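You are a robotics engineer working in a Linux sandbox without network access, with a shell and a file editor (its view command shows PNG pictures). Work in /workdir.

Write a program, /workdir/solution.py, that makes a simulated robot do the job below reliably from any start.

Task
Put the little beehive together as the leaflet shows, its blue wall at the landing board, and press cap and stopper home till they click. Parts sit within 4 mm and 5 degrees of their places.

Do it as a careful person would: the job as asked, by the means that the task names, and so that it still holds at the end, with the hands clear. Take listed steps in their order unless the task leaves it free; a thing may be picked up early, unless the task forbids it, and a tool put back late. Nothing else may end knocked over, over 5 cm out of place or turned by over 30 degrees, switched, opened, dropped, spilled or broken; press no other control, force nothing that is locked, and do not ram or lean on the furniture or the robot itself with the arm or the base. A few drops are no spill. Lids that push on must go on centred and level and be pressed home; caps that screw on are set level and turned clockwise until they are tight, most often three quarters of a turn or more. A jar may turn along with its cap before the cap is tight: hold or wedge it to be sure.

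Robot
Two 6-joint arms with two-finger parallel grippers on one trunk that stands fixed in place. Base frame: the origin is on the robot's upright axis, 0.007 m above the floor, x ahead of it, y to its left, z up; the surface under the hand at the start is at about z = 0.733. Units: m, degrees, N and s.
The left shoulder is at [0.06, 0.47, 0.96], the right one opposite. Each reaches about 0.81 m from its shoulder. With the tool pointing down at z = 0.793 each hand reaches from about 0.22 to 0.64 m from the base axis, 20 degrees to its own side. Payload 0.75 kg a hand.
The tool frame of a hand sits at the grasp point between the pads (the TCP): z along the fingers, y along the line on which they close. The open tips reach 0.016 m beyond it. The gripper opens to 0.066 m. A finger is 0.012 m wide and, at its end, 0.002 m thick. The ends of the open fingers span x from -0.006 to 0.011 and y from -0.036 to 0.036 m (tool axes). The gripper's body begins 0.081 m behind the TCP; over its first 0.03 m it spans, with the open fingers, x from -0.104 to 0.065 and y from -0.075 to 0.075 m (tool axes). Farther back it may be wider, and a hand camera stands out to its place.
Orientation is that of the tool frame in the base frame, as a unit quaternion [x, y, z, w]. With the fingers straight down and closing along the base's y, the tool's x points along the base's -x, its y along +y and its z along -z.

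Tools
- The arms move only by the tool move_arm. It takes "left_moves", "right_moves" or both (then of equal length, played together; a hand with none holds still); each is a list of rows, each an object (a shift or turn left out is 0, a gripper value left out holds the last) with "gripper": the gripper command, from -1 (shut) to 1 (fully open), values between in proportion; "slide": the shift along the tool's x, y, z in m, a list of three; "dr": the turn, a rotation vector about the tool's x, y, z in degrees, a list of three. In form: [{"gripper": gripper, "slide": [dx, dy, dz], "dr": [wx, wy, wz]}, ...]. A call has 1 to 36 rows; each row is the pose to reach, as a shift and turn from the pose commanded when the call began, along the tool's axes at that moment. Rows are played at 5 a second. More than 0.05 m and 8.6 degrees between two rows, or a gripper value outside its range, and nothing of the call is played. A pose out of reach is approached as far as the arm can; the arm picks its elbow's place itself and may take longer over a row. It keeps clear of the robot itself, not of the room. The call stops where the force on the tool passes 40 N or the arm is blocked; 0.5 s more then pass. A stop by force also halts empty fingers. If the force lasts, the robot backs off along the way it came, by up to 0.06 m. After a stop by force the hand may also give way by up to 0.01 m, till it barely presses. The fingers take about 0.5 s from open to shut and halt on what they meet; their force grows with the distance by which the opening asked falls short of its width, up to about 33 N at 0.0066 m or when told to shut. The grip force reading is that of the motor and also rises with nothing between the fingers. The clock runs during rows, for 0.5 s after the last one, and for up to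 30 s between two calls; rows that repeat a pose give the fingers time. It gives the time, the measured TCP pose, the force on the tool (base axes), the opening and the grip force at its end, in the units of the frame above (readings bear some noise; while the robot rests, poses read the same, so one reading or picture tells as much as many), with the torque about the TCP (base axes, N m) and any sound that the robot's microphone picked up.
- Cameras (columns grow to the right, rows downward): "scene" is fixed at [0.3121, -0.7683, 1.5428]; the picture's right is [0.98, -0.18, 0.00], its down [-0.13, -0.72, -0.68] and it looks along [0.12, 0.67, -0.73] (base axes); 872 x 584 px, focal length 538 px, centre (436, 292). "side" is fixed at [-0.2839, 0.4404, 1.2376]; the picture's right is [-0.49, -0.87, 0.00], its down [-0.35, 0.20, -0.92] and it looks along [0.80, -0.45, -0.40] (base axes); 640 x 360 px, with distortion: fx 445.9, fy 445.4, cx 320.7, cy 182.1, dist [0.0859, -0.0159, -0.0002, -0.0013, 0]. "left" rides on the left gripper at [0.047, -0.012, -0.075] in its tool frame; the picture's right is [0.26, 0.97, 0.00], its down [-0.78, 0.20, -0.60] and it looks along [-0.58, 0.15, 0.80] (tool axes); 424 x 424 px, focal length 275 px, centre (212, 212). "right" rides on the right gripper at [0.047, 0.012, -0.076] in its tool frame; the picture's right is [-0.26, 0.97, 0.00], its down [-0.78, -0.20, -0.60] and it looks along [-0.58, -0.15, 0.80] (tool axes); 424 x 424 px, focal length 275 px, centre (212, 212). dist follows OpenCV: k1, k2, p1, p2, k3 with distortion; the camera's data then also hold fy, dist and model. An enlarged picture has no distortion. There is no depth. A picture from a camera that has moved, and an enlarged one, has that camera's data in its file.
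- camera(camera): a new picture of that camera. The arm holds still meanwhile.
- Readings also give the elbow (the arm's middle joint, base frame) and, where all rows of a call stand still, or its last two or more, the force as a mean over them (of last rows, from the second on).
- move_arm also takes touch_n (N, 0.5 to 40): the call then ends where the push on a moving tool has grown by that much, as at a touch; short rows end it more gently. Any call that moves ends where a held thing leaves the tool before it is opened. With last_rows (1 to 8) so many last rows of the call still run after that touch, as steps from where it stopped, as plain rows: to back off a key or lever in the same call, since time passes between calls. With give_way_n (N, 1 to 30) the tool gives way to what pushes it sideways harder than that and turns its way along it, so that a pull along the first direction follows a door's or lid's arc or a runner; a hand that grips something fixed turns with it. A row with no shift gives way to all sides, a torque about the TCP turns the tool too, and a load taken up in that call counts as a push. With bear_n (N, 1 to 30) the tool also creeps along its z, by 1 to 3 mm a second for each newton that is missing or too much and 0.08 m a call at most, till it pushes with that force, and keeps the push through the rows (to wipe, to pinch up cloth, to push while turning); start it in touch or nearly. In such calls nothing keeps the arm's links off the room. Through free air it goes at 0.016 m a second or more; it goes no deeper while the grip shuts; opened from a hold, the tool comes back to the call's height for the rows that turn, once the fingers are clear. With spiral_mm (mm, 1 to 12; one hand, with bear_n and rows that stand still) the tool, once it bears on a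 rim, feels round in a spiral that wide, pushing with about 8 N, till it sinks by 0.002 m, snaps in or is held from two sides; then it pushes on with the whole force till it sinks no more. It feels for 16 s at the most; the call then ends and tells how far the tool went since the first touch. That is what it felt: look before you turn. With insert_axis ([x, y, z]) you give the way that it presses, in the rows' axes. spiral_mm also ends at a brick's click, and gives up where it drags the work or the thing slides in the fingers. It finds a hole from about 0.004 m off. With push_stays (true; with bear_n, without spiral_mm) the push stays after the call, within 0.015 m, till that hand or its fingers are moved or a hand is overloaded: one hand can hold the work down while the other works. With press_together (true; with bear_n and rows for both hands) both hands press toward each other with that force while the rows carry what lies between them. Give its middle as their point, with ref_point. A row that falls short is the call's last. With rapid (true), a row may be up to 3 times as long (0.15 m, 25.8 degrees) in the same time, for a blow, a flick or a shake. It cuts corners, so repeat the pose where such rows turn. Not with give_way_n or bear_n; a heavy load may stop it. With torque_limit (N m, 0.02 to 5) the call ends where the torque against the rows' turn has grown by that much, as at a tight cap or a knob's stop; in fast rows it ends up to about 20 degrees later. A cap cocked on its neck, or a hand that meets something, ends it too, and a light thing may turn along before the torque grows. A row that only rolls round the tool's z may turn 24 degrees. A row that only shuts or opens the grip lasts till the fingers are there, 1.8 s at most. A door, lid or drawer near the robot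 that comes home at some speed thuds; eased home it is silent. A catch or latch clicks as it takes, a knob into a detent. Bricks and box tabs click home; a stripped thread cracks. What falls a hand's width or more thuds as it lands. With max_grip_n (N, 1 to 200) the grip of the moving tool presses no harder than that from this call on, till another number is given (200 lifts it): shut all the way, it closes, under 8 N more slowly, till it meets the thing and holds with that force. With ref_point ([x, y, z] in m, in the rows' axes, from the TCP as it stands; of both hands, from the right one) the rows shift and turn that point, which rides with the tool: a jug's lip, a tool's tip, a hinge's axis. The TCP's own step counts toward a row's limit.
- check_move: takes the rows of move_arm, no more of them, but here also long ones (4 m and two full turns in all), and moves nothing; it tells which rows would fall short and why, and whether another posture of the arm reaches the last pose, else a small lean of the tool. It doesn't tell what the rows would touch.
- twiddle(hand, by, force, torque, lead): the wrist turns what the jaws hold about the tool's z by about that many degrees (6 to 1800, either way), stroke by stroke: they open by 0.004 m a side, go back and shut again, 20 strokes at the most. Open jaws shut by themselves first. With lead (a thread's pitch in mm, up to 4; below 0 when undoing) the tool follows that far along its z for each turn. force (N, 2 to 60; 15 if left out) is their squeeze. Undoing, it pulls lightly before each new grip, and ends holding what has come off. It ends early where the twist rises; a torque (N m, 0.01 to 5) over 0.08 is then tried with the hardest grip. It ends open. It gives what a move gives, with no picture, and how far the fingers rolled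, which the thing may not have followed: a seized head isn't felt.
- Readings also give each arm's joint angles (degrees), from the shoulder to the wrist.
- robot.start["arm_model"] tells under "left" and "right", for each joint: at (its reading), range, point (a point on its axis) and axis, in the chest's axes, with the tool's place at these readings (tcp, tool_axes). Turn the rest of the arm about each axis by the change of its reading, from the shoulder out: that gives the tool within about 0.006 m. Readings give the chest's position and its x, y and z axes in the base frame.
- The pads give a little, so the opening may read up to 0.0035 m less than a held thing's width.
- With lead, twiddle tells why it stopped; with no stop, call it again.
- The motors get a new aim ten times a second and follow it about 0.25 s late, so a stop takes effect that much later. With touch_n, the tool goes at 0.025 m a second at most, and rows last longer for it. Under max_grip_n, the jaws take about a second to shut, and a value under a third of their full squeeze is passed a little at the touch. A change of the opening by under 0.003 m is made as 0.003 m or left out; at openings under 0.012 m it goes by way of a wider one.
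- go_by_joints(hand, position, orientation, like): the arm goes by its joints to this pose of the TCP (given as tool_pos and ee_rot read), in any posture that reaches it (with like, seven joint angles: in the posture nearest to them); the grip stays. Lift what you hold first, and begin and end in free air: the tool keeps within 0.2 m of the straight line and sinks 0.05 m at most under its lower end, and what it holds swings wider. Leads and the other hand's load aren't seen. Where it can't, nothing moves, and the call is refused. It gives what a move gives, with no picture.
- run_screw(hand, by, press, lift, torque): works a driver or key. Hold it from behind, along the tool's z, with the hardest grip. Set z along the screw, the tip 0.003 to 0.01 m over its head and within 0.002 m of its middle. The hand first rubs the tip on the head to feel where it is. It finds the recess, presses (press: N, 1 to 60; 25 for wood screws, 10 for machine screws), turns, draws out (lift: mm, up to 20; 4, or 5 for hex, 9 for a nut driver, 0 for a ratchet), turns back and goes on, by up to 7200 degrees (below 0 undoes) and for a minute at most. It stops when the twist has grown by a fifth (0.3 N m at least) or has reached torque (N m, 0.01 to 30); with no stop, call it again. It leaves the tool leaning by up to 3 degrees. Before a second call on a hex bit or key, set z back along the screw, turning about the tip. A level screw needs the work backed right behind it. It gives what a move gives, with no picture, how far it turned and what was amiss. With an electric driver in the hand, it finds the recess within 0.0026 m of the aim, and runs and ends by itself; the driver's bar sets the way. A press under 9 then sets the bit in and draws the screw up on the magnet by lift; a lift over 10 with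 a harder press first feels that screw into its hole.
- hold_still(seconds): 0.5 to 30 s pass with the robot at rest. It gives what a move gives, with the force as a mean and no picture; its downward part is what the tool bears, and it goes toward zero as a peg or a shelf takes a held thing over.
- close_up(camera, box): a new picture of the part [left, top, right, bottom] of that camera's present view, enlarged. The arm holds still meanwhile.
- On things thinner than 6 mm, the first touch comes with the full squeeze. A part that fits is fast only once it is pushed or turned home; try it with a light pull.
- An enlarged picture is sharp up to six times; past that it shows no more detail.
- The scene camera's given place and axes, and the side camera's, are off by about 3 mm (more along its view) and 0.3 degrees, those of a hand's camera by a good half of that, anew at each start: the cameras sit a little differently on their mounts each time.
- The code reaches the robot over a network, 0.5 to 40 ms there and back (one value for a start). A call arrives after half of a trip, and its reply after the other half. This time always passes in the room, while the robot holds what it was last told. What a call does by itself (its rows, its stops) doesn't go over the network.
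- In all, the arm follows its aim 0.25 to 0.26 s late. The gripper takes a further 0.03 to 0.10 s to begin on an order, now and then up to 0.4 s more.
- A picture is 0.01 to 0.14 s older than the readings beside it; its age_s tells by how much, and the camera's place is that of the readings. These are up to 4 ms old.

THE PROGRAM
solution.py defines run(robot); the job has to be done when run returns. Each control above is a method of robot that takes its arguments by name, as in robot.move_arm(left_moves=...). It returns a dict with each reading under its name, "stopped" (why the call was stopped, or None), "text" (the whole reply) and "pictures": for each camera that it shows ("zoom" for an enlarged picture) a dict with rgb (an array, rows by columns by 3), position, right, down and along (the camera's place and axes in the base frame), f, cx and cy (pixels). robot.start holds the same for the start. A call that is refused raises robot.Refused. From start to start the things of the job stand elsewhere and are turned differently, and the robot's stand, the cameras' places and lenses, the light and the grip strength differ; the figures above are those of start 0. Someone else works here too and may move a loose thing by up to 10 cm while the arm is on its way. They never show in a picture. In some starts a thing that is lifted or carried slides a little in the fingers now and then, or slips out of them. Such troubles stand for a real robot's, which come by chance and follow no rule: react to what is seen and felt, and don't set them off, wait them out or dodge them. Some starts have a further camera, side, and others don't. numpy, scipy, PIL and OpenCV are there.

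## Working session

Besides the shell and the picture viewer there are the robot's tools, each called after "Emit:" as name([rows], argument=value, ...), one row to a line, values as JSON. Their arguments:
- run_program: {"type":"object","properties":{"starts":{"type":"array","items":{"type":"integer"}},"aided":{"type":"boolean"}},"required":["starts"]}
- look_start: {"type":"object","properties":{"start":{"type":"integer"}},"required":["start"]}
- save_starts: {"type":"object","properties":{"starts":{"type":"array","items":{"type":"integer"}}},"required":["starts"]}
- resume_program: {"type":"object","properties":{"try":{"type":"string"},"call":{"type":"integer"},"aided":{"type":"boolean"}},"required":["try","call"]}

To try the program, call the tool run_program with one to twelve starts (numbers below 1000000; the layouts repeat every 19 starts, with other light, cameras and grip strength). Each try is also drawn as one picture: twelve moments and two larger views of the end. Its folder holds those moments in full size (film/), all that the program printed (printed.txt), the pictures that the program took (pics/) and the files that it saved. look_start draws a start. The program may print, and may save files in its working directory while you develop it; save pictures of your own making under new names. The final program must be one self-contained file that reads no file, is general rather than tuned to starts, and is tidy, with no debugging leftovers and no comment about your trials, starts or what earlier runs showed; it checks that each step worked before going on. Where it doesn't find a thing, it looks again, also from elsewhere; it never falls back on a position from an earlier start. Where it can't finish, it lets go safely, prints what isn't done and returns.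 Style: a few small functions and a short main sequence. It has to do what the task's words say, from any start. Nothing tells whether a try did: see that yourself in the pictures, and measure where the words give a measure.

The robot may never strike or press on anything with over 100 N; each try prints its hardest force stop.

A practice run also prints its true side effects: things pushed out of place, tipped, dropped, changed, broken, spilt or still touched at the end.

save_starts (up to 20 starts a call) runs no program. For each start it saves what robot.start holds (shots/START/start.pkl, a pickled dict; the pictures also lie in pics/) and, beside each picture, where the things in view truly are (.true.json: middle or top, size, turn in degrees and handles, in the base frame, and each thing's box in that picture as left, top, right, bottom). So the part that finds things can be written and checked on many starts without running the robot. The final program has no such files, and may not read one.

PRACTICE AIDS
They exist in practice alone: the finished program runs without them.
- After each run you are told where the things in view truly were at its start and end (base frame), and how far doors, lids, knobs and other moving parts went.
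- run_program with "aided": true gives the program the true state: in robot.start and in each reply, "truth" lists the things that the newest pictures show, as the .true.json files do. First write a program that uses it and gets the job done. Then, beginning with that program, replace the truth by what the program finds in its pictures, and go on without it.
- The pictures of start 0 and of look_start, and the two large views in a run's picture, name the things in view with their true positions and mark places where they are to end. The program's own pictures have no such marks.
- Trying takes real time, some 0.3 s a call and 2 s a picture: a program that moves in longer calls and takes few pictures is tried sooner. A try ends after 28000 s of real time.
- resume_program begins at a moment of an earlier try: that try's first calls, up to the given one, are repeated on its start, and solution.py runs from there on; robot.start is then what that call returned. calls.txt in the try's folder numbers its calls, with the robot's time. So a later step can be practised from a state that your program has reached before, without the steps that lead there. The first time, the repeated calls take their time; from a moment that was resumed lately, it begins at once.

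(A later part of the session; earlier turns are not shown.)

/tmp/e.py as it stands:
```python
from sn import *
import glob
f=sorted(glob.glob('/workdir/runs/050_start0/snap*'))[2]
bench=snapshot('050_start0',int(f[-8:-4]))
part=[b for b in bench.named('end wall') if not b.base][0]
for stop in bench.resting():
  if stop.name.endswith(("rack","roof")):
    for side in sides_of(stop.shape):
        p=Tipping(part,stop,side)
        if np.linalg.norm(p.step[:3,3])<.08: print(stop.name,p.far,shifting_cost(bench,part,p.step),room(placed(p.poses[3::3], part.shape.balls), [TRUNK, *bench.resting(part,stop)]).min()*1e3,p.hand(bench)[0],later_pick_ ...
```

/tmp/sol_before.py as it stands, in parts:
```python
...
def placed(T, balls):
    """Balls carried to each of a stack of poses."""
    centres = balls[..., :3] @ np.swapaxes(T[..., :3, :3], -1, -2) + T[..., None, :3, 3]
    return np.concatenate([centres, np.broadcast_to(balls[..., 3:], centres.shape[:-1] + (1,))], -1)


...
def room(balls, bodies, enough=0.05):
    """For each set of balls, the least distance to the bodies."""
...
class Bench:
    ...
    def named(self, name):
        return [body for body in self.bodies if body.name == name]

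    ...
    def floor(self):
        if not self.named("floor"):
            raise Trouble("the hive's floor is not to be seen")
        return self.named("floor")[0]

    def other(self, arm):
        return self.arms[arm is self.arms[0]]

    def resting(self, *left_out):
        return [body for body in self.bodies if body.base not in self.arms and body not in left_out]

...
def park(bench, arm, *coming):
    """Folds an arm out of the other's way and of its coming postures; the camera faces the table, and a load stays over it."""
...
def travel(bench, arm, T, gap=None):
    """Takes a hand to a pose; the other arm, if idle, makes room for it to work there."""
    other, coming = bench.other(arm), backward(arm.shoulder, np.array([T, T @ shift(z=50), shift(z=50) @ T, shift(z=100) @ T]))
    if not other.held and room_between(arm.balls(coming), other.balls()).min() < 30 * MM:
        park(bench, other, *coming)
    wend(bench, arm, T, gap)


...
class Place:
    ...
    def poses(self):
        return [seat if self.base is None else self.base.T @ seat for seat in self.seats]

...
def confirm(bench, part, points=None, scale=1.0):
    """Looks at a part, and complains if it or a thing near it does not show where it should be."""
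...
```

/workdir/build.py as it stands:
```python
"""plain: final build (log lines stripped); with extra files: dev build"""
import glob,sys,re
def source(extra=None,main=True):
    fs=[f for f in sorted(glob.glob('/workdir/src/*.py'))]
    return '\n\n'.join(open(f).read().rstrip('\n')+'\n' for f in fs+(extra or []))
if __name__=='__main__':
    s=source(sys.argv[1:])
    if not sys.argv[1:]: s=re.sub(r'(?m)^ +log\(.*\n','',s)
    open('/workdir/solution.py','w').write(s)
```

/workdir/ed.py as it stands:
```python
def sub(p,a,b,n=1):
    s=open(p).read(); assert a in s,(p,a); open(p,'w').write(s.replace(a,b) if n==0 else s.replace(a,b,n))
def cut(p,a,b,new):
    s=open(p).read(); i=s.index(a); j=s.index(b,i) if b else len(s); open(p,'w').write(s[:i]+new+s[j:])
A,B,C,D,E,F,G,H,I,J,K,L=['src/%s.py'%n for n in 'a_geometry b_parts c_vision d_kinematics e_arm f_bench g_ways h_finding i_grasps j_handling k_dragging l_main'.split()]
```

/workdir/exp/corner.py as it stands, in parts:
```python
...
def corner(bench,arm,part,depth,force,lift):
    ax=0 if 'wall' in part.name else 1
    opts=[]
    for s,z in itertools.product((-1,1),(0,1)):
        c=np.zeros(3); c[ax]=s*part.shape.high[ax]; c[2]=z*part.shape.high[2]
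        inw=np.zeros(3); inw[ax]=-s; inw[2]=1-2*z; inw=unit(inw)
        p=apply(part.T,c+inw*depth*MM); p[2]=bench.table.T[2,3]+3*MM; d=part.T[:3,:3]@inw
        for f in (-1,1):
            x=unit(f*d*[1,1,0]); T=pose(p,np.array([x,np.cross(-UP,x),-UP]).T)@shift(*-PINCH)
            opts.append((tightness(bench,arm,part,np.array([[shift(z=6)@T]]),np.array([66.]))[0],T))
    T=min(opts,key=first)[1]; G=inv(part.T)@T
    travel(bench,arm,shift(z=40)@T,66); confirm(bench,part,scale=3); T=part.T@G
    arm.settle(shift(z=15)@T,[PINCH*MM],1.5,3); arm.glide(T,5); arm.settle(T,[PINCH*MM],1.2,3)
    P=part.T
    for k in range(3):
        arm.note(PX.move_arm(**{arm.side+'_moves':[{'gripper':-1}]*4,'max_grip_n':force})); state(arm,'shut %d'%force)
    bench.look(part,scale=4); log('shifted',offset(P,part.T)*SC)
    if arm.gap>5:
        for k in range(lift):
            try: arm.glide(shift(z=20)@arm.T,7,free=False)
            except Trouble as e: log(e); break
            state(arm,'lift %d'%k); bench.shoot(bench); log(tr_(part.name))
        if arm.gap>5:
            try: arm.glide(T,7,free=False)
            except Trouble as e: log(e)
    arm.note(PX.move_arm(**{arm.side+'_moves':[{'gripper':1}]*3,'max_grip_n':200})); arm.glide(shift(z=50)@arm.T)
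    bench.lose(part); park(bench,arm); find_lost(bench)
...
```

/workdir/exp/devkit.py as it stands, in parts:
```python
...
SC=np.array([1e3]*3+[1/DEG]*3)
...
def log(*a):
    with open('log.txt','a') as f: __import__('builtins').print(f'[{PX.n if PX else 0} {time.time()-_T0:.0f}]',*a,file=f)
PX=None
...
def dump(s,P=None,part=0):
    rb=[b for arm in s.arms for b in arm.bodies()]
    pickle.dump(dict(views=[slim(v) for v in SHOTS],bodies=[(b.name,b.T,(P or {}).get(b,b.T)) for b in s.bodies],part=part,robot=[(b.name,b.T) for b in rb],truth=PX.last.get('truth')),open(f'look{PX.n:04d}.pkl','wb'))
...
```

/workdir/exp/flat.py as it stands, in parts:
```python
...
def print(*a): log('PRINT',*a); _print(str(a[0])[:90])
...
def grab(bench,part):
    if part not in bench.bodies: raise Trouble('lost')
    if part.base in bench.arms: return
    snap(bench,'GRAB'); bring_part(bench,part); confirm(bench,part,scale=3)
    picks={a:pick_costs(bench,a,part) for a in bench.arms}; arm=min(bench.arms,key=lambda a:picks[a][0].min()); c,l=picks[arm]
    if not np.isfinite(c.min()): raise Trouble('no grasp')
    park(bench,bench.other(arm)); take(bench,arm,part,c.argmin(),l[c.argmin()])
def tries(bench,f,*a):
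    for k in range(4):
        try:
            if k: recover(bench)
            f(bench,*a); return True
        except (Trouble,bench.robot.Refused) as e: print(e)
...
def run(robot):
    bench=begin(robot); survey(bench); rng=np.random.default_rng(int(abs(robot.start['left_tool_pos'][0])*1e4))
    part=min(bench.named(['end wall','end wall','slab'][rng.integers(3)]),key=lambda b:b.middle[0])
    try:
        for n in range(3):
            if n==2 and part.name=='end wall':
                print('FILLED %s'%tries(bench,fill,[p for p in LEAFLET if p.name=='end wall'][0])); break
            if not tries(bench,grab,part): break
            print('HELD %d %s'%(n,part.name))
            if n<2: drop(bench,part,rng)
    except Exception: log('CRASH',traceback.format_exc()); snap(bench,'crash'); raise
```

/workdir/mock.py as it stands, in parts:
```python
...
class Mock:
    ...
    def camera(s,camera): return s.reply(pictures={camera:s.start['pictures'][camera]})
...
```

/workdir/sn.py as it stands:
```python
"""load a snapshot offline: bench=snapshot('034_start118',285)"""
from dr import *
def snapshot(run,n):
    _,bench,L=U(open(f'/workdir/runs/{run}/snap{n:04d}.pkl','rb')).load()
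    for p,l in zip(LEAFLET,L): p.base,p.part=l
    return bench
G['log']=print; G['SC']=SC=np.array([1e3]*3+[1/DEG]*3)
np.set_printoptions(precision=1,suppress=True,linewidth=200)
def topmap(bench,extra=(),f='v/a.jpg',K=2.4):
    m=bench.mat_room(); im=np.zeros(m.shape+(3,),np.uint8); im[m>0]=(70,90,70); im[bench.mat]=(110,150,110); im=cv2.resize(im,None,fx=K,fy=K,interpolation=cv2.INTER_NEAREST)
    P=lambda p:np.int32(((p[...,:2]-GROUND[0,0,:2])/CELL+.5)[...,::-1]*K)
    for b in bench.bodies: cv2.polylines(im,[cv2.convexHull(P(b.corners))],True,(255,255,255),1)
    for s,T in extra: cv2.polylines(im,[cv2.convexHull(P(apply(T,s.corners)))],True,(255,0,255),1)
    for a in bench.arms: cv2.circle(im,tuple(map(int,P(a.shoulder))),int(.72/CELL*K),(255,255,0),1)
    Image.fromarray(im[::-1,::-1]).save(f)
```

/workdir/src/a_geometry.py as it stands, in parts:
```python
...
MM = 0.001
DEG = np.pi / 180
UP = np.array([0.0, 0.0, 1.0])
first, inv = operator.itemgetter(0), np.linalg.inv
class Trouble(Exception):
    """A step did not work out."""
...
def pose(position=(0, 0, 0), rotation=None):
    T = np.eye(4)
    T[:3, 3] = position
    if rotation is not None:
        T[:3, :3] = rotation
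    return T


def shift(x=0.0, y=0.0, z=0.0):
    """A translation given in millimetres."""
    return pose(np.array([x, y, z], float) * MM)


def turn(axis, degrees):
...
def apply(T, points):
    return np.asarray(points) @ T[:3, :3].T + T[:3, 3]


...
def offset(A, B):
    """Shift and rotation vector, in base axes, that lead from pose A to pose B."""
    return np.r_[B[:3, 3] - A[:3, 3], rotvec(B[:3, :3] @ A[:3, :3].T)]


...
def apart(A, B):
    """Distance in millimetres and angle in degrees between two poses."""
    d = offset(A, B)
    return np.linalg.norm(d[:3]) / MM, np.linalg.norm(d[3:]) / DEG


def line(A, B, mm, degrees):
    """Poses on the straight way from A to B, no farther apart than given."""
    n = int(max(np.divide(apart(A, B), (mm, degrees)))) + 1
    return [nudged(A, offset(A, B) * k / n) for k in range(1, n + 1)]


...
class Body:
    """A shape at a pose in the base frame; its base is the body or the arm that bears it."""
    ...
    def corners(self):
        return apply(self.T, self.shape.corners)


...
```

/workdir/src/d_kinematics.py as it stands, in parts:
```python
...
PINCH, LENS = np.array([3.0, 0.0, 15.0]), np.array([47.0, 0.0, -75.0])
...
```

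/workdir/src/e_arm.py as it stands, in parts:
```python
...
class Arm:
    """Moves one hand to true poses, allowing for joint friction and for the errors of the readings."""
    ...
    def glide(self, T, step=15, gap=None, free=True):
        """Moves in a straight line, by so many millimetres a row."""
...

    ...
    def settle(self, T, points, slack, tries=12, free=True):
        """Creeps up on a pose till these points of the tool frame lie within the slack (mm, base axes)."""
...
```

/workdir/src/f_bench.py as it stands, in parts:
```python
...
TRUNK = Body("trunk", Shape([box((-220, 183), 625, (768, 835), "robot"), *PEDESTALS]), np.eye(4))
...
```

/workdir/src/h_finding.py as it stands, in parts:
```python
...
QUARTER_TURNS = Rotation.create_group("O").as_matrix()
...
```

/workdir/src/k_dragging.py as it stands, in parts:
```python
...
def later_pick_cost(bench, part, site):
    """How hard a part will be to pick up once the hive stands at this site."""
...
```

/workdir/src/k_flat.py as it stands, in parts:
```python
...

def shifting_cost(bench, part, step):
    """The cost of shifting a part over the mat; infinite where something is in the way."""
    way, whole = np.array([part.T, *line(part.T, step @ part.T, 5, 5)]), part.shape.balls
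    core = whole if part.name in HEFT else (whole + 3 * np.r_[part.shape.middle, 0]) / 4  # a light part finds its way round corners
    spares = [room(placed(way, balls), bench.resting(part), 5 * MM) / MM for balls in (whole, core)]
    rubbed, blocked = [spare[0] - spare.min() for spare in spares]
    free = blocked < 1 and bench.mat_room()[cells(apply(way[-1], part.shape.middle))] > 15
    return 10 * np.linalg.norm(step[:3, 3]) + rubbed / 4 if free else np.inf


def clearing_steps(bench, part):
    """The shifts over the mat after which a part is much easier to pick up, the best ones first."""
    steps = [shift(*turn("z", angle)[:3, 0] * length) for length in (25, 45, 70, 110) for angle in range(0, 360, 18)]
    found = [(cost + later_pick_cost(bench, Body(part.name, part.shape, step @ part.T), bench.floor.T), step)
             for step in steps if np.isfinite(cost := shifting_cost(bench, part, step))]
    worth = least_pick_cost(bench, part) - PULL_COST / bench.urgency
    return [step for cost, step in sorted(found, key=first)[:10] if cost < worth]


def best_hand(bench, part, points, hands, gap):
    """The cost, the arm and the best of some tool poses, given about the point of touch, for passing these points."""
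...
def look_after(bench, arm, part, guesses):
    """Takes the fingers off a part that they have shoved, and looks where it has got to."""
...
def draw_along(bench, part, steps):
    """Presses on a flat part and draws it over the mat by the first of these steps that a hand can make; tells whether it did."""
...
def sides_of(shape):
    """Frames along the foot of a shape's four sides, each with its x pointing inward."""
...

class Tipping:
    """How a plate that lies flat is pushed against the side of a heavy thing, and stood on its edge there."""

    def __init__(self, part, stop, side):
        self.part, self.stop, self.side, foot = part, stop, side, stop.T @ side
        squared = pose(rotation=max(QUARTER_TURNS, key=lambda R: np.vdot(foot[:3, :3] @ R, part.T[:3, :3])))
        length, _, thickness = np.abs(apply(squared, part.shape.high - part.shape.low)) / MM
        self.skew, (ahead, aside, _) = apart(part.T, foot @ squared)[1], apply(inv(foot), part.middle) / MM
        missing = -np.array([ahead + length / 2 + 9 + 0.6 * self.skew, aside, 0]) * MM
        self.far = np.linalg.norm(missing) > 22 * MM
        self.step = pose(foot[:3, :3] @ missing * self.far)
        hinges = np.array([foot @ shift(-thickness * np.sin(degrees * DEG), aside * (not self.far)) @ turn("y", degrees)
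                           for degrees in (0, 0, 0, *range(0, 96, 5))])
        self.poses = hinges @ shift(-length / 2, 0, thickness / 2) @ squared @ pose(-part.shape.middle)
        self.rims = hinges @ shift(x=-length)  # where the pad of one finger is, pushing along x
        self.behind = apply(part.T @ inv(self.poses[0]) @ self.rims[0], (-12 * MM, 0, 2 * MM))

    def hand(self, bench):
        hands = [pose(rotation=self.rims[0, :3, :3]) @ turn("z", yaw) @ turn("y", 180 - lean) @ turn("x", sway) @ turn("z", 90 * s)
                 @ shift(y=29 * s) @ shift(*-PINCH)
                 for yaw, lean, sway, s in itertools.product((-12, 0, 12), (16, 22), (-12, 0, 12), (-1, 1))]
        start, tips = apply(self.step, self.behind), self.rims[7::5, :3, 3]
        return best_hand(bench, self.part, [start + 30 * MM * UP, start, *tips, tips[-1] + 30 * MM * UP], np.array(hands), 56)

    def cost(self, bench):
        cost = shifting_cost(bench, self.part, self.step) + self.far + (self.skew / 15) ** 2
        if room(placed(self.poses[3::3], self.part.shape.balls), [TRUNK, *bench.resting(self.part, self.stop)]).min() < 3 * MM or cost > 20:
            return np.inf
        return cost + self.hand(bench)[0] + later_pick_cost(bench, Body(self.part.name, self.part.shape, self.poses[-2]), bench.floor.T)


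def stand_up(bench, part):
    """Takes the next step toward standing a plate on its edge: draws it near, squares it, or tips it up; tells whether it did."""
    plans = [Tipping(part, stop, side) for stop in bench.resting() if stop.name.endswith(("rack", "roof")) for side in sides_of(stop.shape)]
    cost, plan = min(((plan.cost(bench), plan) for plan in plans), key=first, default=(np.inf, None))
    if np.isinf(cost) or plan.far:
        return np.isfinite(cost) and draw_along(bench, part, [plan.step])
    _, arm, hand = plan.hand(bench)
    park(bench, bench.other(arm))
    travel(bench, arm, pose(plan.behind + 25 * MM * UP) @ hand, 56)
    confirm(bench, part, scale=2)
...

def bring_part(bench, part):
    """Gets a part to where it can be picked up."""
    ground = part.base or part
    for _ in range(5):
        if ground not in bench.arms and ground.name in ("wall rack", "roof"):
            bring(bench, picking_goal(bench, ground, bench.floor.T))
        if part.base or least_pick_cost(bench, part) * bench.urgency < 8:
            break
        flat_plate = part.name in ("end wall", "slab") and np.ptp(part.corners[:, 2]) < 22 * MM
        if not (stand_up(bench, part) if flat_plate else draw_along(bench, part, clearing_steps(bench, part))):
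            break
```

```bash
cd /workdir && python3 - <<'E'
from ed import *
F='src/k_flat.py'
cut(F,"class Tipping","def bring_part",'''class Tipping:
    """How a plate that lies flat is pushed against the side of a heavy thing by the pad of one finger, and stood up there."""

    ANGLES = (0, 0, 0, *range(0, 86, 5), 92)

    def __init__(self, part, stop, side):
        self.part, self.stop, self.side, foot = part, stop, side, stop.T @ side
        squared = pose(rotation=max(QUARTER_TURNS, key=lambda R: np.vdot(foot[:3, :3] @ R, part.T[:3, :3])))
        length, _, thickness = np.abs(apply(squared, part.shape.high - part.shape.low)) / MM
        self.skew, (ahead, aside, _) = apart(part.T, foot @ squared)[1], apply(inv(foot), part.middle) / MM
        missing = -np.array([ahead + length / 2 + 9 + 0.6 * self.skew, aside, 0]) * MM
        self.far = np.linalg.norm(missing) > 22 * MM or ahead + length / 2 > 4
        self.step = pose(foot[:3, :3] @ missing * self.far)
        hinges = np.array([foot @ shift(min(angle / 3, 12) - thickness * np.sin(angle * DEG), aside * (not self.far)) @ turn("y", angle)
                           for angle in self.ANGLES])  # the stop gives way a little
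        self.poses = hinges @ shift(-length / 2, 0, thickness / 2) @ squared @ pose(-part.shape.middle)
        self.rims = hinges @ shift(x=-length)  # where the finger is, pushing along x
        self.behind = apply(part.T @ inv(self.poses[0]) @ self.rims[0], (-12 * MM, 0, 0))
        self.behind[2] = foot[2, 3] + 2 * MM

    def hand(self, bench):
        hands = [pose(rotation=self.rims[0, :3, :3]) @ turn("z", yaw) @ turn("y", 180 - lean) @ turn("x", sway) @ turn("z", 90 * s)
                 @ shift(y=29 * s) @ shift(*-PINCH)
                 for yaw, lean, sway, s in itertools.product((-12, 0, 12), (18, 24), (-12, 0, 12), (-1, 1))]
        start, tips = apply(self.step, self.behind), self.rims[9::3, :3, 3] - 7 * MM * UP
        return best_hand(bench, self.part, [start + 30 * MM * UP, start, *tips, tips[-1] + 35 * MM * UP], np.array(hands), 56)

    def cost(self, bench):
        cost = shifting_cost(bench, self.part, self.step) + self.far + (self.skew / 15) ** 2
        if room(placed(self.poses[::3], self.part.shape.balls), [TRUNK, *bench.resting(self.part, self.stop)]).min() < 3 * MM or cost > 20:
            return np.inf
        return cost + self.hand(bench)[0] + later_pick_cost(bench, Body(self.part.name, self.part.shape, self.poses[-1]), bench.floor.T)


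def stand_up(bench, part):
    """Takes the next step toward standing a plate on its edge: draws it near, squares it, or tips it up; tells whether it did."""
    plans = [Tipping(part, stop, side) for stop in bench.resting() if stop.name.endswith(("rack", "roof")) for side in sides_of(stop.shape)]
    change = np.random.default_rng(bench.urgency).uniform(0, 4 * np.log(bench.urgency), len(plans))  # after a failure, another place
    cost, plan = min(zip([plan.cost(bench) for plan in plans] + change, plans), key=first, default=(np.inf, None))
    if np.isinf(cost) or plan.far:
        return np.isfinite(cost) and draw_along(bench, part, [plan.step])
    _, arm, hand = plan.hand(bench)
    park(bench, bench.other(arm))
    travel(bench, arm, pose(plan.behind + 25 * MM * UP) @ hand, 56)
    confirm(bench, part, scale=2)
    plan = Tipping(part, plan.stop, plan.side)
    if not plan.far:
        arm.glide(pose(plan.behind) @ hand, 6, free=False)
        arm.settle(pose(plan.behind) @ hand, [inv(hand)[:3, 3]], (3, 3, 1), 4, free=False)
        rims = plan.rims[:3] if plan.skew > 15 else plan.rims
        arm.haul([pose(tip) @ hand for tip in rims[:, :3, 3]], 2.5 * rims[:, :3, 0], step=10)
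        look_after(bench, arm, part, [plan.poses[len(rims) - 1], plan.poses[0], part.T])
        log('   TIPPED', len(rims), plan.stop.name, offset(plan.poses[len(rims) - 1], part.T) * SC, 'lean', hand[:3, 2] @ rims[0, :3, :3], 'x', hand[:3, 0] @ rims[0, :3, :3])
    return True


''')
sub(F,"np.ptp(part.corners[:, 2]) < 22 * MM","np.ptp(part.corners[:, 2]) < 60 * MM")
E
cat >> exp/flat.py <<'E'
_send=Arm.send; _haul=Arm.haul; CH=[0]; IMS=[]
def send(s,aims,gap=None):
    if not CH[0] or len(aims)<18: return _send(s,aims,gap)
    out=[]; IMS.append([])
    for k in range(0,len(aims),5):
        _send(s,aims[k:k+5]); r=PX.camera(camera=s.side); tip=apply(s.T,PINCH*MM); IMS[-1].append(cv2.resize(r['pictures'][s.side]['rgb'],(200,200),interpolation=cv2.INTER_AREA))
        out.append('%s %s'%([x['tilt'] for x in r['truth'] if x['name'] in('end wall','sugar slab') and np.linalg.norm(x['centre']-tip)<.12 and x['tilt']],[round(x['centre'][2]*1e3) for x in r['truth'] if x['name'] in('end wall','sugar slab') and np.linalg.norm(x['centre']-tip)<.12 and x['tilt']]))
    log('VAR',*out); pickle.dump([np.hstack(i) for i in IMS],open('ims.pkl','wb'))
def haul(*a,**k):
    CH[0]='step' in k
    try: return _haul(*a,**k)
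    finally: CH[0]=0
Arm.send=send; Arm.haul=haul
E
python3 - <<'E'
from ed import *
sub('exp/flat.py',"if not np.isfinite(c.min()): raise Trouble('no grasp')","if not np.isfinite(c.min()): bench.urgency*=2; raise Trouble('no grasp')\n    bench.urgency=1")
sub('exp/flat.py',"for k in range(4):","for k in range(3):")
E
python3 build.py exp/devkit.py exp/flat.py; export OMP_NUM_THREADS=1 OPENBLAS_NUM_THREADS=1 && PYTHONPATH=$PYTHONPATH:/workdir python3 /tmp/e.py; grep -n "urgency *[*+]=" src/*.py
```

```text
wall rack True 0.592656633692543 1.3319444444442659 4.475669121181751 0.34784391376525103
wall rack True 0.37544277225765094 0.5680555555554581 4.279472055233094 0.34787760818218444
wall rack False 0.0 -2.8062407749270206 4.150768737541715 1.2202912531327055
src/j_handling.py:144:            bench.urgency *= 2
```

Emit:
run_program(starts=[1,2,9,4,6], aided=true)

```text
start 1: the program ran to its end; ended at 151 s after 178 calls; force stops 0; side effects: none; picture: runs/060_start1/film.png
truly, at the start (base frame, m): hive floor middle [0.597, 0.237, 0.816], turned -86.0 degrees; blue front wall middle [0.569, 0.512, 0.807], turned -70.0 degrees; white back wall middle [0.616, 0.529, 0.807], turned -70.0 degrees; end wall middle [0.526, 0.496, 0.807], turned -70.0 degrees; end wall middle [0.487, 0.482, 0.807], turned -70.0 degrees; yellow entrance slide middle [0.383, -0.024, 0.752], turned 63.0 degrees; green vent slide middle [0.479, 0.088, 0.752], turned -163.0 degrees; comb frame middle [0.299, 0.531, 0.797], turned -70.0 degrees; comb frame middle [0.314, 0.49, 0.797], turned -70.0 degrees; comb frame middle [0.329, 0.449, 0.797], turned -70.0 degrees; comb frame middle [0.345, 0.408, 0.797], turned -70.0 degrees; black feeder middle [0.361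, 0.363, 0.797], turned -70.0 degrees; sugar slab middle [0.377, 0.32, 0.793], turned -70.0 degrees; crown board middle [0.471, -0.195, 0.76], turned -97.0 degrees; queen cage middle [0.457, 0.179, 0.784], turned 165.0 degrees; hive roof middle [0.646, -0.07, 0.783], turned -77.0 degrees
truly, at the end (base frame, m): hive floor middle [0.597, 0.237, 0.816], turned -86.0 degrees; blue front wall middle [0.569, 0.512, 0.807], turned -70.0 degrees; white back wall middle [0.616, 0.529, 0.807], turned -70.0 degrees; end wall middle [0.526, 0.496, 0.807], turned -70.0 degrees; end wall middle [0.361, 0.622, 0.754], turned -6.0 degrees; yellow entrance slide middle [0.383, -0.024, 0.752], turned 63.0 degrees; green vent slide middle [0.479, 0.088, 0.752], turned -163.0 degrees; comb frame middle [0.3, 0.525, 0.798], turned -70.0 degrees; comb frame middle [0.314, 0.49, 0.797], turned -70.0 degrees; comb frame middle [0.329, 0.449, 0.797], turned -70.0 degrees; comb frame middle [0.345, 0.407, 0.797], turned -70.0 degrees; black feeder middle [0.361, 0.363, 0.797], turned -70.0 degrees; sugar slab middle [0.377, 0.32, 0.793], turned -70.0 degrees; crown board middle [0.471, -0.195, 0.76], turned -97.0 degrees; queen cage middle [0.457, 0.179, 0.784], turned 165.0 degrees; hive roof middle [0.646, -0.07, 0.783], turned -77.0 degrees
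HELD 0 end wall
no grasp
no grasp
no grasp

start 2: the program ran to its end; ended at 647 s after 610 calls; force stops 0; side effects: none; picture: runs/060_start2/film.png
truly, at the start (base frame, m): hive floor middle [0.547, -0.325, 0.807], turned 78.0 degrees; blue front wall middle [0.633, -0.023, 0.798], turned -88.0 degrees; white back wall middle [0.683, -0.022, 0.798], turned -88.0 degrees; end wall middle [0.587, -0.025, 0.798], turned -88.0 degrees; end wall middle [0.545, -0.026, 0.798], turned -88.0 degrees; yellow entrance slide middle [0.344, -0.403, 0.742], turned 160.0 degrees; green vent slide middle [0.415, -0.266, 0.742], turned -98.0 degrees; comb frame middle [0.407, 0.186, 0.788], turned -95.0 degrees; comb frame middle [0.403, 0.142, 0.788], turned -95.0 degrees; comb frame middle [0.4, 0.098, 0.788], turned -95.0 degrees; comb frame middle [0.396, 0.055, 0.788], turned -95.0 degrees; black feeder middle [0.392, 0.008, 0.788], turned -95.0 degrees; sugar slab middle [0.388, -0.038, 0.783], turned -95.0 degrees; crown board middle [0.336, -0.582, 0.751], turned -98.0 degrees; queen cage middle [0.472, -0.154, 0.774], turned 105.0 degrees; hive roof middle [0.527, -0.672, 0.773], turned -103.0 degrees
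truly, at the end (base frame, m): hive floor middle [0.466, -0.364, 0.807], turned 62.0 degrees; blue front wall middle [0.587, -0.027, 0.798], turned -108.0 degrees; white back wall middle [0.635, -0.042, 0.798], turned -108.0 degrees; end wall middle [0.536, -0.011, 0.798], turned -108.0 degrees; end wall middle [0.408, -0.447, 0.822], turned 152.0 degrees; yellow entrance slide middle [0.244, -0.836, 0.742], turned -110.0 degrees; green vent slide middle [0.307, -0.75, 0.742], turned -98.0 degrees; comb frame middle [0.407, 0.186, 0.788], turned -95.0 degrees; comb frame middle [0.403, 0.142, 0.788], turned -95.0 degrees; comb frame middle [0.4, 0.098, 0.788], turned -95.0 degrees; comb frame middle [0.396, 0.055, 0.788], turned -95.0 degrees; black feeder middle [0.392, 0.008, 0.788], turned -95.0 degrees; sugar slab middle [0.388, -0.038, 0.783], turned -95.0 degrees; crown board middle [0.336, -0.582, 0.751], turned -98.0 degrees; queen cage middle [0.472, -0.154, 0.774], turned 105.0 degrees; hive roof middle [0.535, -0.646, 0.773], turned -108.0 degrees
HELD 0 end wall
HELD 1 end wall
the end wall is out of reach
FILLED True

start 9: the program ran to its end; ended at 731 s after 706 calls; force stops 0; side effects: none; picture: runs/060_start9/film.png
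truly, at the start (base frame, m): hive floor middle [0.52, -0.213, 0.805], turned -109.0 degrees; blue front wall middle [0.621, 0.023, 0.796], turned -109.0 degrees; white back wall middle [0.669, 0.007, 0.796], turned -109.0 degrees; end wall middle [0.578, 0.038, 0.796], turned -109.0 degrees; end wall middle [0.538, 0.052, 0.796], turned -109.0 degrees; yellow entrance slide middle [0.381, -0.17, 0.74], turned -24.0 degrees; green vent slide middle [0.353, -0.349, 0.74], turned 48.0 degrees; comb frame middle [0.423, 0.198, 0.786], turned -101.0 degrees; comb frame middle [0.415, 0.155, 0.786], turned -101.0 degrees; comb frame middle [0.406, 0.112, 0.786], turned -101.0 degrees; comb frame middle [0.398, 0.069, 0.786], turned -101.0 degrees; black feeder middle [0.665, 0.212, 0.78], turned 108.0 degrees; sugar slab middle [0.38, -0.023, 0.781], turned -101.0 degrees; crown board middle [0.284, -0.443, 0.749], turned -102.0 degrees; queen cage middle [0.25, -0.168, 0.772], turned 6.0 degrees; hive roof middle [0.501, -0.495, 0.771], turned -100.0 degrees
truly, at the end (base frame, m): hive floor middle [0.461, -0.21, 0.805], turned -135.0 degrees; blue front wall middle [0.635, 0.132, 0.796], turned -163.0 degrees; white back wall middle [0.65, 0.084, 0.796], turned -163.0 degrees; end wall middle [0.622, 0.175, 0.796], turned -163.0 degrees; end wall middle [0.522, 0.283, 0.742], turned 101.0 degrees; yellow entrance slide middle [0.315, -0.643, 0.74], turned -9.0 degrees; green vent slide middle [0.219, -0.626, 0.74], turned 3.0 degrees; comb frame middle [0.423, 0.198, 0.786], turned -101.0 degrees; comb frame middle [0.415, 0.155, 0.786], turned -101.0 degrees; comb frame middle [0.406, 0.112, 0.786], turned -101.0 degrees; comb frame middle [0.398, 0.069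, 0.786], turned -101.0 degrees; black feeder middle [0.642, 0.327, 0.78], turned 93.0 degrees; sugar slab middle [0.38, -0.023, 0.781], turned -101.0 degrees; crown board middle [0.284, -0.443, 0.749], turned -102.0 degrees; queen cage middle [0.25, -0.168, 0.772], turned 6.0 degrees; hive roof middle [0.501, -0.495, 0.771], turned -100.0 degrees
HELD 0 end wall
HELD 1 end wall
the end wall is not where it was
the end wall is not where it was
the end wall is out of reach
FILLED None

start 4: the program ran to its end; ended at 196 s after 228 calls; force stops 0; side effects: none; picture: runs/060_start4/film.png
truly, at the start (base frame, m): hive floor middle [0.507, -0.066, 0.8], turned -86.0 degrees; blue front wall middle [0.556, 0.206, 0.791], turned -78.0 degrees; white back wall middle [0.605, 0.217, 0.791], turned -78.0 degrees; end wall middle [0.511, 0.196, 0.791], turned -78.0 degrees; end wall middle [0.47, 0.187, 0.791], turned -78.0 degrees; yellow entrance slide middle [0.401, -0.143, 0.735], turned 97.0 degrees; green vent slide middle [0.327, -0.23, 0.735], turned 148.0 degrees; comb frame middle [0.325, 0.352, 0.781], turned -86.0 degrees; comb frame middle [0.329, 0.308, 0.781], turned -86.0 degrees; comb frame middle [0.332, 0.264, 0.781], turned -86.0 degrees; comb frame middle [0.335, 0.22, 0.781], turned -86.0 degrees; black feeder middle [0.338, 0.173, 0.781], turned -86.0 degrees; sugar slab middle [0.341, 0.128, 0.776], turned -86.0 degrees; crown board middle [0.356, -0.412, 0.744], turned -90.0 degrees; queen cage middle [0.663, -0.129, 0.767], turned 139.0 degrees; hive roof middle [0.589, -0.434, 0.766], turned 169.0 degrees
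truly, at the end (base frame, m): hive floor middle [0.507, -0.066, 0.8], turned -86.0 degrees; blue front wall middle [0.557, 0.204, 0.791], turned -78.0 degrees; white back wall middle [0.605, 0.216, 0.791], turned -77.0 degrees; end wall middle [0.512, 0.194, 0.791], turned -77.0 degrees; end wall middle [0.463, 0.29, 0.757], turned 23.0 degrees; yellow entrance slide middle [0.401, -0.143, 0.735], turned 97.0 degrees; green vent slide middle [0.327, -0.23, 0.735], turned 148.0 degrees; comb frame middle [0.325, 0.352, 0.781], turned -86.0 degrees; comb frame middle [0.329, 0.308, 0.781], turned -86.0 degrees; comb frame middle [0.332, 0.264, 0.781], turned -86.0 degrees; comb frame middle [0.335, 0.22, 0.781], turned -86.0 degrees; black feeder middle [0.338, 0.173, 0.781], turned -86.0 degrees; sugar slab middle [0.341, 0.128, 0.776], turned -86.0 degrees; crown board middle [0.356, -0.412, 0.744], turned -90.0 degrees; queen cage middle [0.663, -0.129, 0.767], turned 139.0 degrees; hive roof middle [0.589, -0.434, 0.766], turned 169.0 degrees
HELD 0 end wall
no grasp
the end wall is not where it was
the end wall is not where it was

start 6: the program ran to its end; ended at 110 s after 133 calls; force stops 0; side effects: none; picture: runs/060_start6/film.png
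truly, at the start (base frame, m): hive floor middle [0.581, -0.172, 0.809], turned -14.0 degrees; blue front wall middle [0.649, 0.095, 0.8], turned -121.0 degrees; white back wall middle [0.692, 0.069, 0.8], turned -121.0 degrees; end wall middle [0.61, 0.119, 0.8], turned -121.0 degrees; end wall middle [0.574, 0.141, 0.8], turned -121.0 degrees; yellow entrance slide middle [0.331, -0.064, 0.745], turned 154.0 degrees; green vent slide middle [0.43, -0.068, 0.76], turned -95.0 degrees; comb frame middle [0.454, 0.29, 0.79], turned -105.0 degrees; comb frame middle [0.443, 0.248, 0.79], turned -105.0 degrees; comb frame middle [0.432, 0.205, 0.79], turned -105.0 degrees; comb frame middle [0.42, 0.163, 0.79], turned -105.0 degrees; black feeder middle [0.409, 0.117, 0.79], turned -105.0 degrees; sugar slab middle [0.397, 0.073, 0.785], turned -105.0 degrees; crown board middle [0.316, -0.466, 0.753], turned -105.0 degrees; queen cage middle [0.302, -0.189, 0.776], turned -14.0 degrees; hive roof middle [0.51, -0.503, 0.775], turned -94.0 degrees
truly, at the end (base frame, m): hive floor middle [0.581, -0.172, 0.809], turned -14.0 degrees; blue front wall middle [0.649, 0.095, 0.8], turned -121.0 degrees; white back wall middle [0.692, 0.069, 0.8], turned -121.0 degrees; end wall middle [0.61, 0.119, 0.8], turned -121.0 degrees; end wall middle [0.574, 0.141, 0.8], turned -121.0 degrees; yellow entrance slide middle [0.331, -0.064, 0.745], turned 154.0 degrees; green vent slide middle [0.43, -0.068, 0.76], turned -95.0 degrees; comb frame middle [0.454, 0.29, 0.79], turned -105.0 degrees; comb frame middle [0.443, 0.248, 0.79], turned -105.0 degrees; comb frame middle [0.432, 0.205, 0.79], turned -105.0 degrees; comb frame middle [0.42, 0.163, 0.79], turned -105.0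 degrees; black feeder middle [0.409, 0.117, 0.79], turned -105.0 degrees; sugar slab middle [0.64, 0.3, 0.749], turned -175.0 degrees; crown board middle [0.316, -0.466, 0.753], turned -105.0 degrees; queen cage middle [0.302, -0.189, 0.776], turned -14.0 degrees; hive roof middle [0.51, -0.503, 0.775], turned -94.0 degrees
HELD 0 slab
no grasp
no grasp
no grasp
```

```bash
cd /workdir; for s in 1 2 9 4 6; do echo == $s; grep -E "PRINT|TIPPED|TOUCH_TOP|VAR" runs/060_start$s/log.txt | sed -E 's/ read .* short/ short/; s/ lean .*//; s/(TOUCH_TOP).*/\1/' | cut -c1-130 | head -24; done
```

```text
== 1
[126 136] PRINT HELD 0 end wall
[143 166] TOUCH_TOP
[167 197] PRINT no grasp
[173 202] PRINT no grasp
[178 206] PRINT no grasp
== 2
[151 213] PRINT HELD 0 end wall
[168 248] TOUCH_TOP
[210 301] VAR [90] [744] [77] [755] [47] [778] [24] [789] [2] [792] [5] [792]
[222 312]    TIPPED 22 roof [ 6.2 -1.   0.  -0.  -0.  -2.5]
[243 327] PRINT HELD 1 end wall
[260 358] TOUCH_TOP
[300 404]    TIPPED 3 roof [ 32.4  -6.7   0.4  -0.1  -0.2 -13.3]
[320 422] VAR [90] [744] [90] [744] [90] [744] [90] [744] [] [] [] []
[332 434]    TIPPED 22 roof [  9.7  -0.8   5.8  86.8 -31.4  -4.5]
[332 435] TOUCH_TOP
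[373 469] VAR [90] [744] [90] [744] [90] [744] [90] [744] [] [] [] []
[384 478]    TIPPED 22 roof [  8.1   0.7   5.4  86.9 -29.9  -2.7]
[386 480] PRINT the end wall is out of reach
[546 631] VAR [90] [744] [67] [764] [40] [782] [16] [791] [2] [792] [3] [792]
[557 643]    TIPPED 22 roof [ 0.8 -4.9  0.5  0.   0.  -0.9]
[610 680] PRINT FILLED True
== 9
[230 334] PRINT HELD 0 end wall
[245 358] TOUCH_TOP
[285 407] VAR [90] [742] [90] [754] [90] [770] [10, 90] [796, 783] [10, 90] [796, 792] [10, 90] [796, 792]
[296 419]    TIPPED 22 wall rack [ 3.4  7.2  0.9 -2.  -0.8  1.8]
[319 436] PRINT HELD 1 end wall
[441 568] TOUCH_TOP
[486 615]    TIPPED 3 wall rack [  2.9  10.4   0.8   0.4   0.3 -16.4]
[486 616] TOUCH_TOP
[541 661] PRINT the end wall is not where it was
[546 672] TOUCH_TOP
[572 695] PRINT the end wall is not where it was
[588 719] TOUCH_TOP
[629 758]    TIPPED 3 wall rack [-15.2   8.1   0.6   0.2  -0.2 -12.2]
[629 758] TOUCH_TOP
[670 790] VAR [90] [742] [90] [742] [90] [742] [10, 90] [796, 742] [10] [796] [10] [796]
[681 798]    TIPPED 22 wall rack [-26.   57.5 -48.8 -89.5 -20.1  -3.5]
[681 799] TOUCH_TOP
[706 821] PRINT the end wall is out of reach
[706 821] PRINT FILLED None
== 4
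[111 117] PRINT HELD 0 end wall
[128 144] TOUCH_TOP
[150 169] PRINT no grasp
[154 172] TOUCH_TOP
[195 212] VAR [90] [738] [111] [755] [137] [773] [161] [783] [176] [785] [93] [757]
[211 223] PRINT the end wall is not where it was
[216 230] TOUCH_TOP
[228 239] PRINT the end wall is not where it was
== 6
[104 115] PRINT HELD 0 slab
[121 145] PRINT no grasp
[128 154] PRINT no grasp
[133 158] PRINT no grasp
```

```bash
cd /workdir && python3 - <<'E'
from ed import *
F='src/k_flat.py'
sub(F,"""    ANGLES = (0, 0, 0, *range(0, 86, 5), 92)
""","""    ANGLES = (0, 0, 0, *range(0, 91, 5))
    LEAD = np.interp(ANGLES, (0, 30, 55, 90), (2, 12, 12, 6)) * MM  # of the finger, as the stop may give way
""")
cut(F,"        hinges = np.array","        self.poses =",'''        hinges = np.array([foot @ shift(-thickness * np.sin(angle * DEG), aside * (not self.far)) @ turn("y", angle) for angle in self.ANGLES])
''')
sub(F,"""        self.rims = hinges @ shift(x=-length)  # where the finger is, pushing along x
        self.behind = apply(part.T @ inv(self.poses[0]) @ self.rims[0], (-12 * MM, 0, 0))
""","""        self.rims = [pose(lead * foot[:3, 0]) for lead in self.LEAD] @ hinges @ shift(x=-length)  # where the finger is, pushing along x
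        self.behind = apply(part.T @ inv(self.poses[0]) @ self.rims[0], (-13 * MM, 0, 0))
""")
sub(F,"""        rims = plan.rims[:3] if plan.skew > 15 else plan.rims
        arm.haul([pose(tip) @ hand for tip in rims[:, :3, 3]], 2.5 * rims[:, :3, 0], step=10)""","""        rims, force = (plan.rims[:4], 3.5) if plan.skew > 15 else (plan.rims, 2.5)
        arm.haul([pose(tip) @ hand for tip in rims[:, :3, 3]], force * rims[:, :3, 0], step=10)""")
E
python3 build.py exp/devkit.py exp/flat.py; cat > /tmp/e.py <<'E'
from sn import *
import glob,sys
for r in sys.argv[1:]:
  f=sorted(glob.glob(f'/workdir/runs/{r}/snap*'))[-1]
  bench=snapshot(r,int(f[-8:-4]))
  part=[b for b in bench.named('end wall')+bench.named('slab') if not b.base][0]; print(r,part.middle*1e3)
  L=[]
  for stop in bench.resting():
    if stop.name.endswith(("rack","roof")):
      for side in sides_of(stop.shape):
        p=Tipping(part,stop,side)
        L.append((np.linalg.norm(p.step[:3,3])*1e3,stop.name,np.array([p.skew,shifting_cost(bench,part,p.step),room(placed(p.poses[3::3], part.shape.balls), [TRUNK, *bench.resting(part,stop)]).min()*1e3,p.hand(bench)[0],later_pick_cost(bench, Body(part.name, part.shape, p.poses[-1]), bench.floor.T)])))
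  L.sort(key=first)
  for l in L[:6]+[l for l in L[6:] if np.isfinite(l[2]).all()][:3]: print('%.0f'%l[0],*l[1:])
E
export OMP_NUM_THREADS=1 OPENBLAS_NUM_THREADS=1 && PYTHONPATH=$PYTHONPATH:/workdir python3 /tmp/e.py 060_start1 060_start6 060_start4;  grep -E "TOUCH_TOP|hauled|look end|PRINT" runs/060_start9/log.txt | awk -F'[][ ]' '$2>440 && $2<575' | cut -c1-110
```

```text
060_start1 [356.9 628.  754.7]
81 frame rack [26.   inf  9.8  4.7  0.3]
89 frame rack [26.   inf  9.8  4.6  0.3]
92 wall rack [26.   inf 13.3  4.7  0.3]
97 frame rack [26.   inf -1.8  inf  0.2]
97 frame rack [26.   inf 10.5  4.7  0.3]
106 frame rack [26.   inf  8.7  4.4  0.3]
060_start6 [638.9 306.7 746.2]
51 wall rack [36.2  0.5 25.7  inf  0.1]
73 wall rack [36.2  0.7 12.7  inf  0.1]
95 wall rack [36.2  1.  12.7  inf  0.4]
99 frame rack [19.9  inf  8.5  inf  2.2]
117 wall rack [36.2  1.2 14.   inf  0.6]
120 wall rack [36.2  inf 10.2  inf  0.9]
060_start4 [470.2 335.  739.2]
0 frame rack [ 15.5   0.  -10.    4.4   0.3]
25 wall rack [ 8.8  0.3 13.3  3.7  0.4]
31 wall rack [ 8.8  0.3 12.7  3.6  0.4]
40 frame rack [ 15.5   inf -10.    4.6   0.1]
48 wall rack [ 8.8  0.5 12.8  3.2  0.4]
68 wall rack [ 8.8  0.7 12.7  3.2  0.4]
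89 wall rack [ 8.8  0.9 12.7  3.4  0.5]
[441 568] TOUCH_TOP end wall [ 0.1  0.2 -1. ]
[448 574] look end wall 0.49/522 moved [-0.1  1.  -0.5  0.1 -0.1  0.2] 5 views all 0.45 cpu 0.4
[454 581]    hauled [ 0.4 -2.8 -9.4] read [-7.2  7.6 16.9] gap 0.0 short [-4.5 -8.1 -0.1 -0.4 -0.  -0.8]
[461 589] look end wall 0.61/372 moved [ 1.1 11.6  1.4  0.3  0.2 -0.1] 4 views all 0.46 cpu 1.7
[464 591] look end wall 0.60/435 moved [-0.   0.6 -0.7 -0.  -0.3 -0.2] 3 views all 0.54 cpu 0.4
[470 598] look end wall 0.64/437 moved [ 0.4  0.9 -0.7  0.   0.2  0.1] 4 views all 0.52 cpu 0.4
[472 602]    hauled [ 0.6 -2.4  0. ] read [ 6.1  1.9 -4.6] gap 56.099999999999994 short [-0.7 -2.5 -2.6  0.1  
[479 608] look end wall 0.19/365 moved [ -0.7   9.7   1.5   0.1   1.8 -14.6] 4 views all 0.46 cpu 0.7
[482 609] look end wall 0.20/339 moved [ 1.5  0.6 -0.6  0.1 -1.1 -1.5] 3 views all 0.49 cpu 0.4
[485 611] look end wall 0.21/331 moved [ 2.1  0.  -0.1 -0.1 -0.5 -0.3] 3 views all 0.49 cpu 0.7
[486 616] TOUCH_TOP end wall [ 0.  0. -1.]
[492 621] look end wall 0.37/237 moved [ 0.6  0.7 -0.7  0.1 -0.5 -0.3] 4 views all 0.51 cpu 0.5
[497 625]    hauled [-1.6  2.3 -9.4] read [ 8.  -3.9  1.8] gap 0.0 short [-0.2 -2.  -0.  -0.3 -0.1  0.1]
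[504 631] look end wall 0.19/483 moved [ 3.  -1.   0.9 -0.2  0.3  1.5] 4 views all 0.44 cpu 1.1
[507 633] look end wall 0.18/433 moved [-0.2  0.1 -0.1 -0.  -0.   0.1] 3 views all 0.49 cpu 0.4
[510 635] look end wall 0.18/423 moved [ 0.3  0.  -0.1  0.1 -0.2  0. ] 3 views all 0.48 cpu 0.7
[513 637] look end wall 0.19/438 moved [-2.8  0.1 -0.  -0.   0.  -0. ] 3 views all 0.46 cpu 0.5
[519 644] look end wall 0.21/410 moved [ 2.6  0.9 -0.7  0.1  0.1 -0.1] 4 views all 0.49 cpu 0.5
[522 645] look end wall 0.21/316 moved [ 0.5  0.1 -0.1  0.  -0.  -0. ] 3 views all 0.50 cpu 0.7
[524 648]    hauled [ 0.6 -2.4  0. ] read [ 4.5  0.4 -4.2] gap 56.099999999999994 short [-6.1  4.5 -8.   0.4  
[532 656] look end wall 0.09/392 moved [  3.8   5.4   1.7   0.2   2.9 -15.7] 4 views all 0.46 cpu 0.7
[535 658] look end wall 0.12/358 moved [ 1.5  0.9  0.1 -0.   0.  -3.5] 3 views all 0.48 cpu 0.5
[538 660] look end wall 0.14/338 moved [-0.4  0.5 -0.5  0.  -1.1 -1.5] 3 views all 0.45 cpu 0.8
[541 661] look end wall 0.15/339 moved [ 0.3  0.1 -0.1 -0.2 -1.  -0.7] 3 views all 0.48 cpu 0.5
[541 661] PRINT the end wall is not where it was
[546 672] TOUCH_TOP end wall [ 0.  0. -1.]
[552 679] look end wall 0.33/193 moved [ 0.7  0.8 -0.9 -0.  -0.8 -0.3] 4 views all 0.50 cpu 0.5
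[556 683]    hauled [-1.3  2.5 -9.4] read [ 5.9 -3.6 -0.7] gap 0.0 short [ 0.5 -3.2  0.1 -0.6 -0.4 -0.2]
[563 690] look end wall 0.14/396 moved [  8.1 -14.    0.4  -0.3  -0.    1.5] 4 views all 0.45 cpu 1.2
[566 692] look end wall 0.14/382 moved [-1.5 -0.2 -0.2  0.1 -0.2  0.9] 3 views all 0.48 cpu 0.4
[569 694] look end wall 0.15/362 moved [-0.2  0.1  0.1  0.   0.1 -0.2] 3 views all 0.48 cpu 0.7
[572 695] look end wall 0.15/381 moved [ 0.5  0.1 -0.  -0.   0.1  0. ] 3 views all 0.48 cpu 0.5
[572 695] PRINT the end wall is not where it was
```

```bash
cd /workdir && python3 - <<'E'
from ed import *
F='src/k_flat.py'
sub(F,'''def shifting_cost(bench, part, step):
    """The cost of shifting a part over the mat; infinite where something is in the way."""
    way, whole = np.array([part.T, *line(part.T, step @ part.T, 5, 5)]), part.shape.balls
''','''SHIFTS = [shift(*turn("z", angle)[:3, 0] * length) for length in (25, 45, 70, 110) for angle in range(0, 360, 18)]


def shifting_cost(bench, part, step, start=np.eye(4)):
    """The cost of shifting a part over the mat; infinite where something is in the way."""
    way, whole = np.array([start @ part.T, *line(start @ part.T, step @ part.T, 5, 5)]), part.shape.balls
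''')
sub(F,'''    steps = [shift(*turn("z", angle)[:3, 0] * length) for length in (25, 45, 70, 110) for angle in range(0, 360, 18)]
''','')
sub(F,"for step in steps if np.isfinite(cost := ","for step in SHIFTS if np.isfinite(cost := ")
cut(F,"    def cost(self, bench):","    _, arm, hand = plan.hand",'''    def cost(self, bench):
        if room(placed(self.poses[3::3], self.part.shape.balls), [TRUNK, *bench.resting(self.part, self.stop)]).min() < 3 * MM:
            return np.inf
        upright = Body(self.part.name, self.part.shape, self.poses[-1])
        return self.far + (self.skew / 20) ** 2 + self.hand(bench)[0] + later_pick_cost(bench, upright, bench.floor.T)


def choose_tipping(bench, part):
    """The best place to stand a plate up, and the next shift on the way there."""
    plans = [Tipping(part, stop, side) for stop in bench.resting() if stop.name.endswith(("rack", "roof")) for side in sides_of(stop.shape)]
    change = np.random.default_rng(bench.urgency).uniform(0, 4 * np.log(bench.urgency), len(plans))  # after a failure, another place
    plans = [(cost, plan) for cost, plan in zip([plan.cost(bench) for plan in plans] + change, plans) if np.isfinite(cost)]
    routes = [(cost + shifting_cost(bench, part, plan.step), plan, plan.step) for cost, plan in plans]
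    if all(route[0] > 15 for route in routes):
        routes += [(cost + 2 + leg + shifting_cost(bench, part, plan.step, via), plan, via)
                   for via in SHIFTS[40::2] if np.isfinite(leg := shifting_cost(bench, part, via)) for cost, plan in plans if plan.far]
    return min([(np.inf, None, None), *routes], key=first)[1:]


def stand_up(bench, part):
    """Takes the next step toward standing a plate on its edge: draws it near, squares it, or tips it up; tells whether it did."""
    plan, step = choose_tipping(bench, part)
    if not plan or plan.far:
        return bool(plan) and draw_along(bench, part, [step])
''')
sub(F,"        length, _, thickness =","        length, width, thickness =")
sub(F,"""        self.rims = [pose(lead * foot[:3, 0]) for lead in self.LEAD] @ hinges @ shift(x=-length)  # where the finger is, pushing along x
""","""        rim = shift(-length, (self.skew > 12) * np.sign(offset(foot @ squared, part.T)[5]) * width / 3)  # the lagging end, if askew
        self.rims = [pose(lead * foot[:3, 0]) for lead in self.LEAD] @ hinges @ rim  # where the finger is, pushing along x
""")
sub(F,"""        rims, force = (plan.rims[:4], 3.5) if plan.skew > 15 else (plan.rims, 2.5)
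        arm.haul([pose(tip) @ hand for tip in rims[:, :3, 3]], force * rims[:, :3, 0], step=10)
        look_after(bench, arm, part, [plan.poses[len(rims) - 1], plan.poses[0], part.T])""","""        rims = plan.rims[:4] if plan.skew > 12 else plan.rims
        arm.haul([pose(tip) @ hand for tip in rims[:, :3, 3]], 2.5 * rims[:, :3, 0], step=10)
        look_after(bench, arm, part, [plan.poses[len(rims) - 1], *line(part.T, plan.poses[0], 8, 6)])""")
sub(F,"""        arm.glide(pose(plan.behind) @ hand, 6, free=False)
""","""        arm.glide(pose(plan.behind + 20 * MM * UP) @ hand)
        arm.glide(pose(plan.behind) @ hand, 6, free=False)
""")
E
python3 build.py exp/devkit.py exp/flat.py; cat > /tmp/e.py <<'E'
from sn import *
import glob,sys,time
for r in sys.argv[1:]:
  f=sorted(glob.glob(f'/workdir/runs/{r}/snap*'))[-1]
  bench=snapshot(r,int(f[-8:-4])); bench.urgency=1; t=time.time()
  part=[b for b in bench.named('end wall')+bench.named('slab') if not b.base][0]
  p,s=choose_tipping(bench,part); print(r,part.middle*1e3,p and (p.stop.name,p.step[:3,3]*1e3,s[:3,3]*1e3,p.skew),time.time()-t)
E
export OMP_NUM_THREADS=1 OPENBLAS_NUM_THREADS=1 && PYTHONPATH=$PYTHONPATH:/workdir python3 /tmp/e.py 060_start1 060_start6 060_start4 060_start9; grep -h -A4 "^def offset" src/a_geometry.py; grep -A8 "def mat_room" src/f_bench.py
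```

```text
060_start1 [356.9 628.  754.7] ('frame rack', array([-88.9,   1.1,   0. ]), array([56.6, 41.1,  0. ]), np.float64(25.991407336375165)) 1.1742913722991943
060_start6 [638.9 306.7 746.2] None 2.8036253452301025
060_start4 [470.2 335.  739.2] ('wall rack', array([12.9, 28.4,  0. ]), array([12.9, 28.4,  0. ]), np.float64(8.756726083150397)) 0.9256234169006348
060_start9 [407.9 375.2 742. ] ('wall rack', array([128.8, -81.1,   0. ]), array([128.8, -81.1,   0. ]), np.float64(7.707927418430353)) 1.1298718452453613
def offset(A, B):
    """Shift and rotation vector, in base axes, that lead from pose A to pose B."""
    return np.r_[B[:3, 3] - A[:3, 3], rotvec(B[:3, :3] @ A[:3, :3].T)]


    def mat_room(self):
        """A map of the distance to where the table ends, or to where something stands that is no part of the job."""
        reach = cv2.getStructuringElement(cv2.MORPH_ELLIPSE, (35, 35))
        return distances(cv2.morphologyEx(np.uint8(self.mat), cv2.MORPH_CLOSE, reach) == 0)

    def on_table(self, point):
        in_trunk = (np.abs(point) < TRUNK.shape.high - 35 * MM)[:2].all()
        return cv2.pointPolygonTest(self.rim, np.float32(cells(point)[::-1]), True) * CELL > -35 * MM and not in_trunk
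```

```bash
cd /workdir && sed -i 's/^Arm.send=send; Arm.haul=haul/#Arm.send=send; Arm.haul=haul/' exp/flat.py && python3 - <<'E'
from ed import *
sub('exp/flat.py',"if n==2 and part.name=='end wall':","if 0:")
E
python3 build.py exp/devkit.py exp/flat.py; cp -r src old/src_ctx17a
```

```text
(no output)
```

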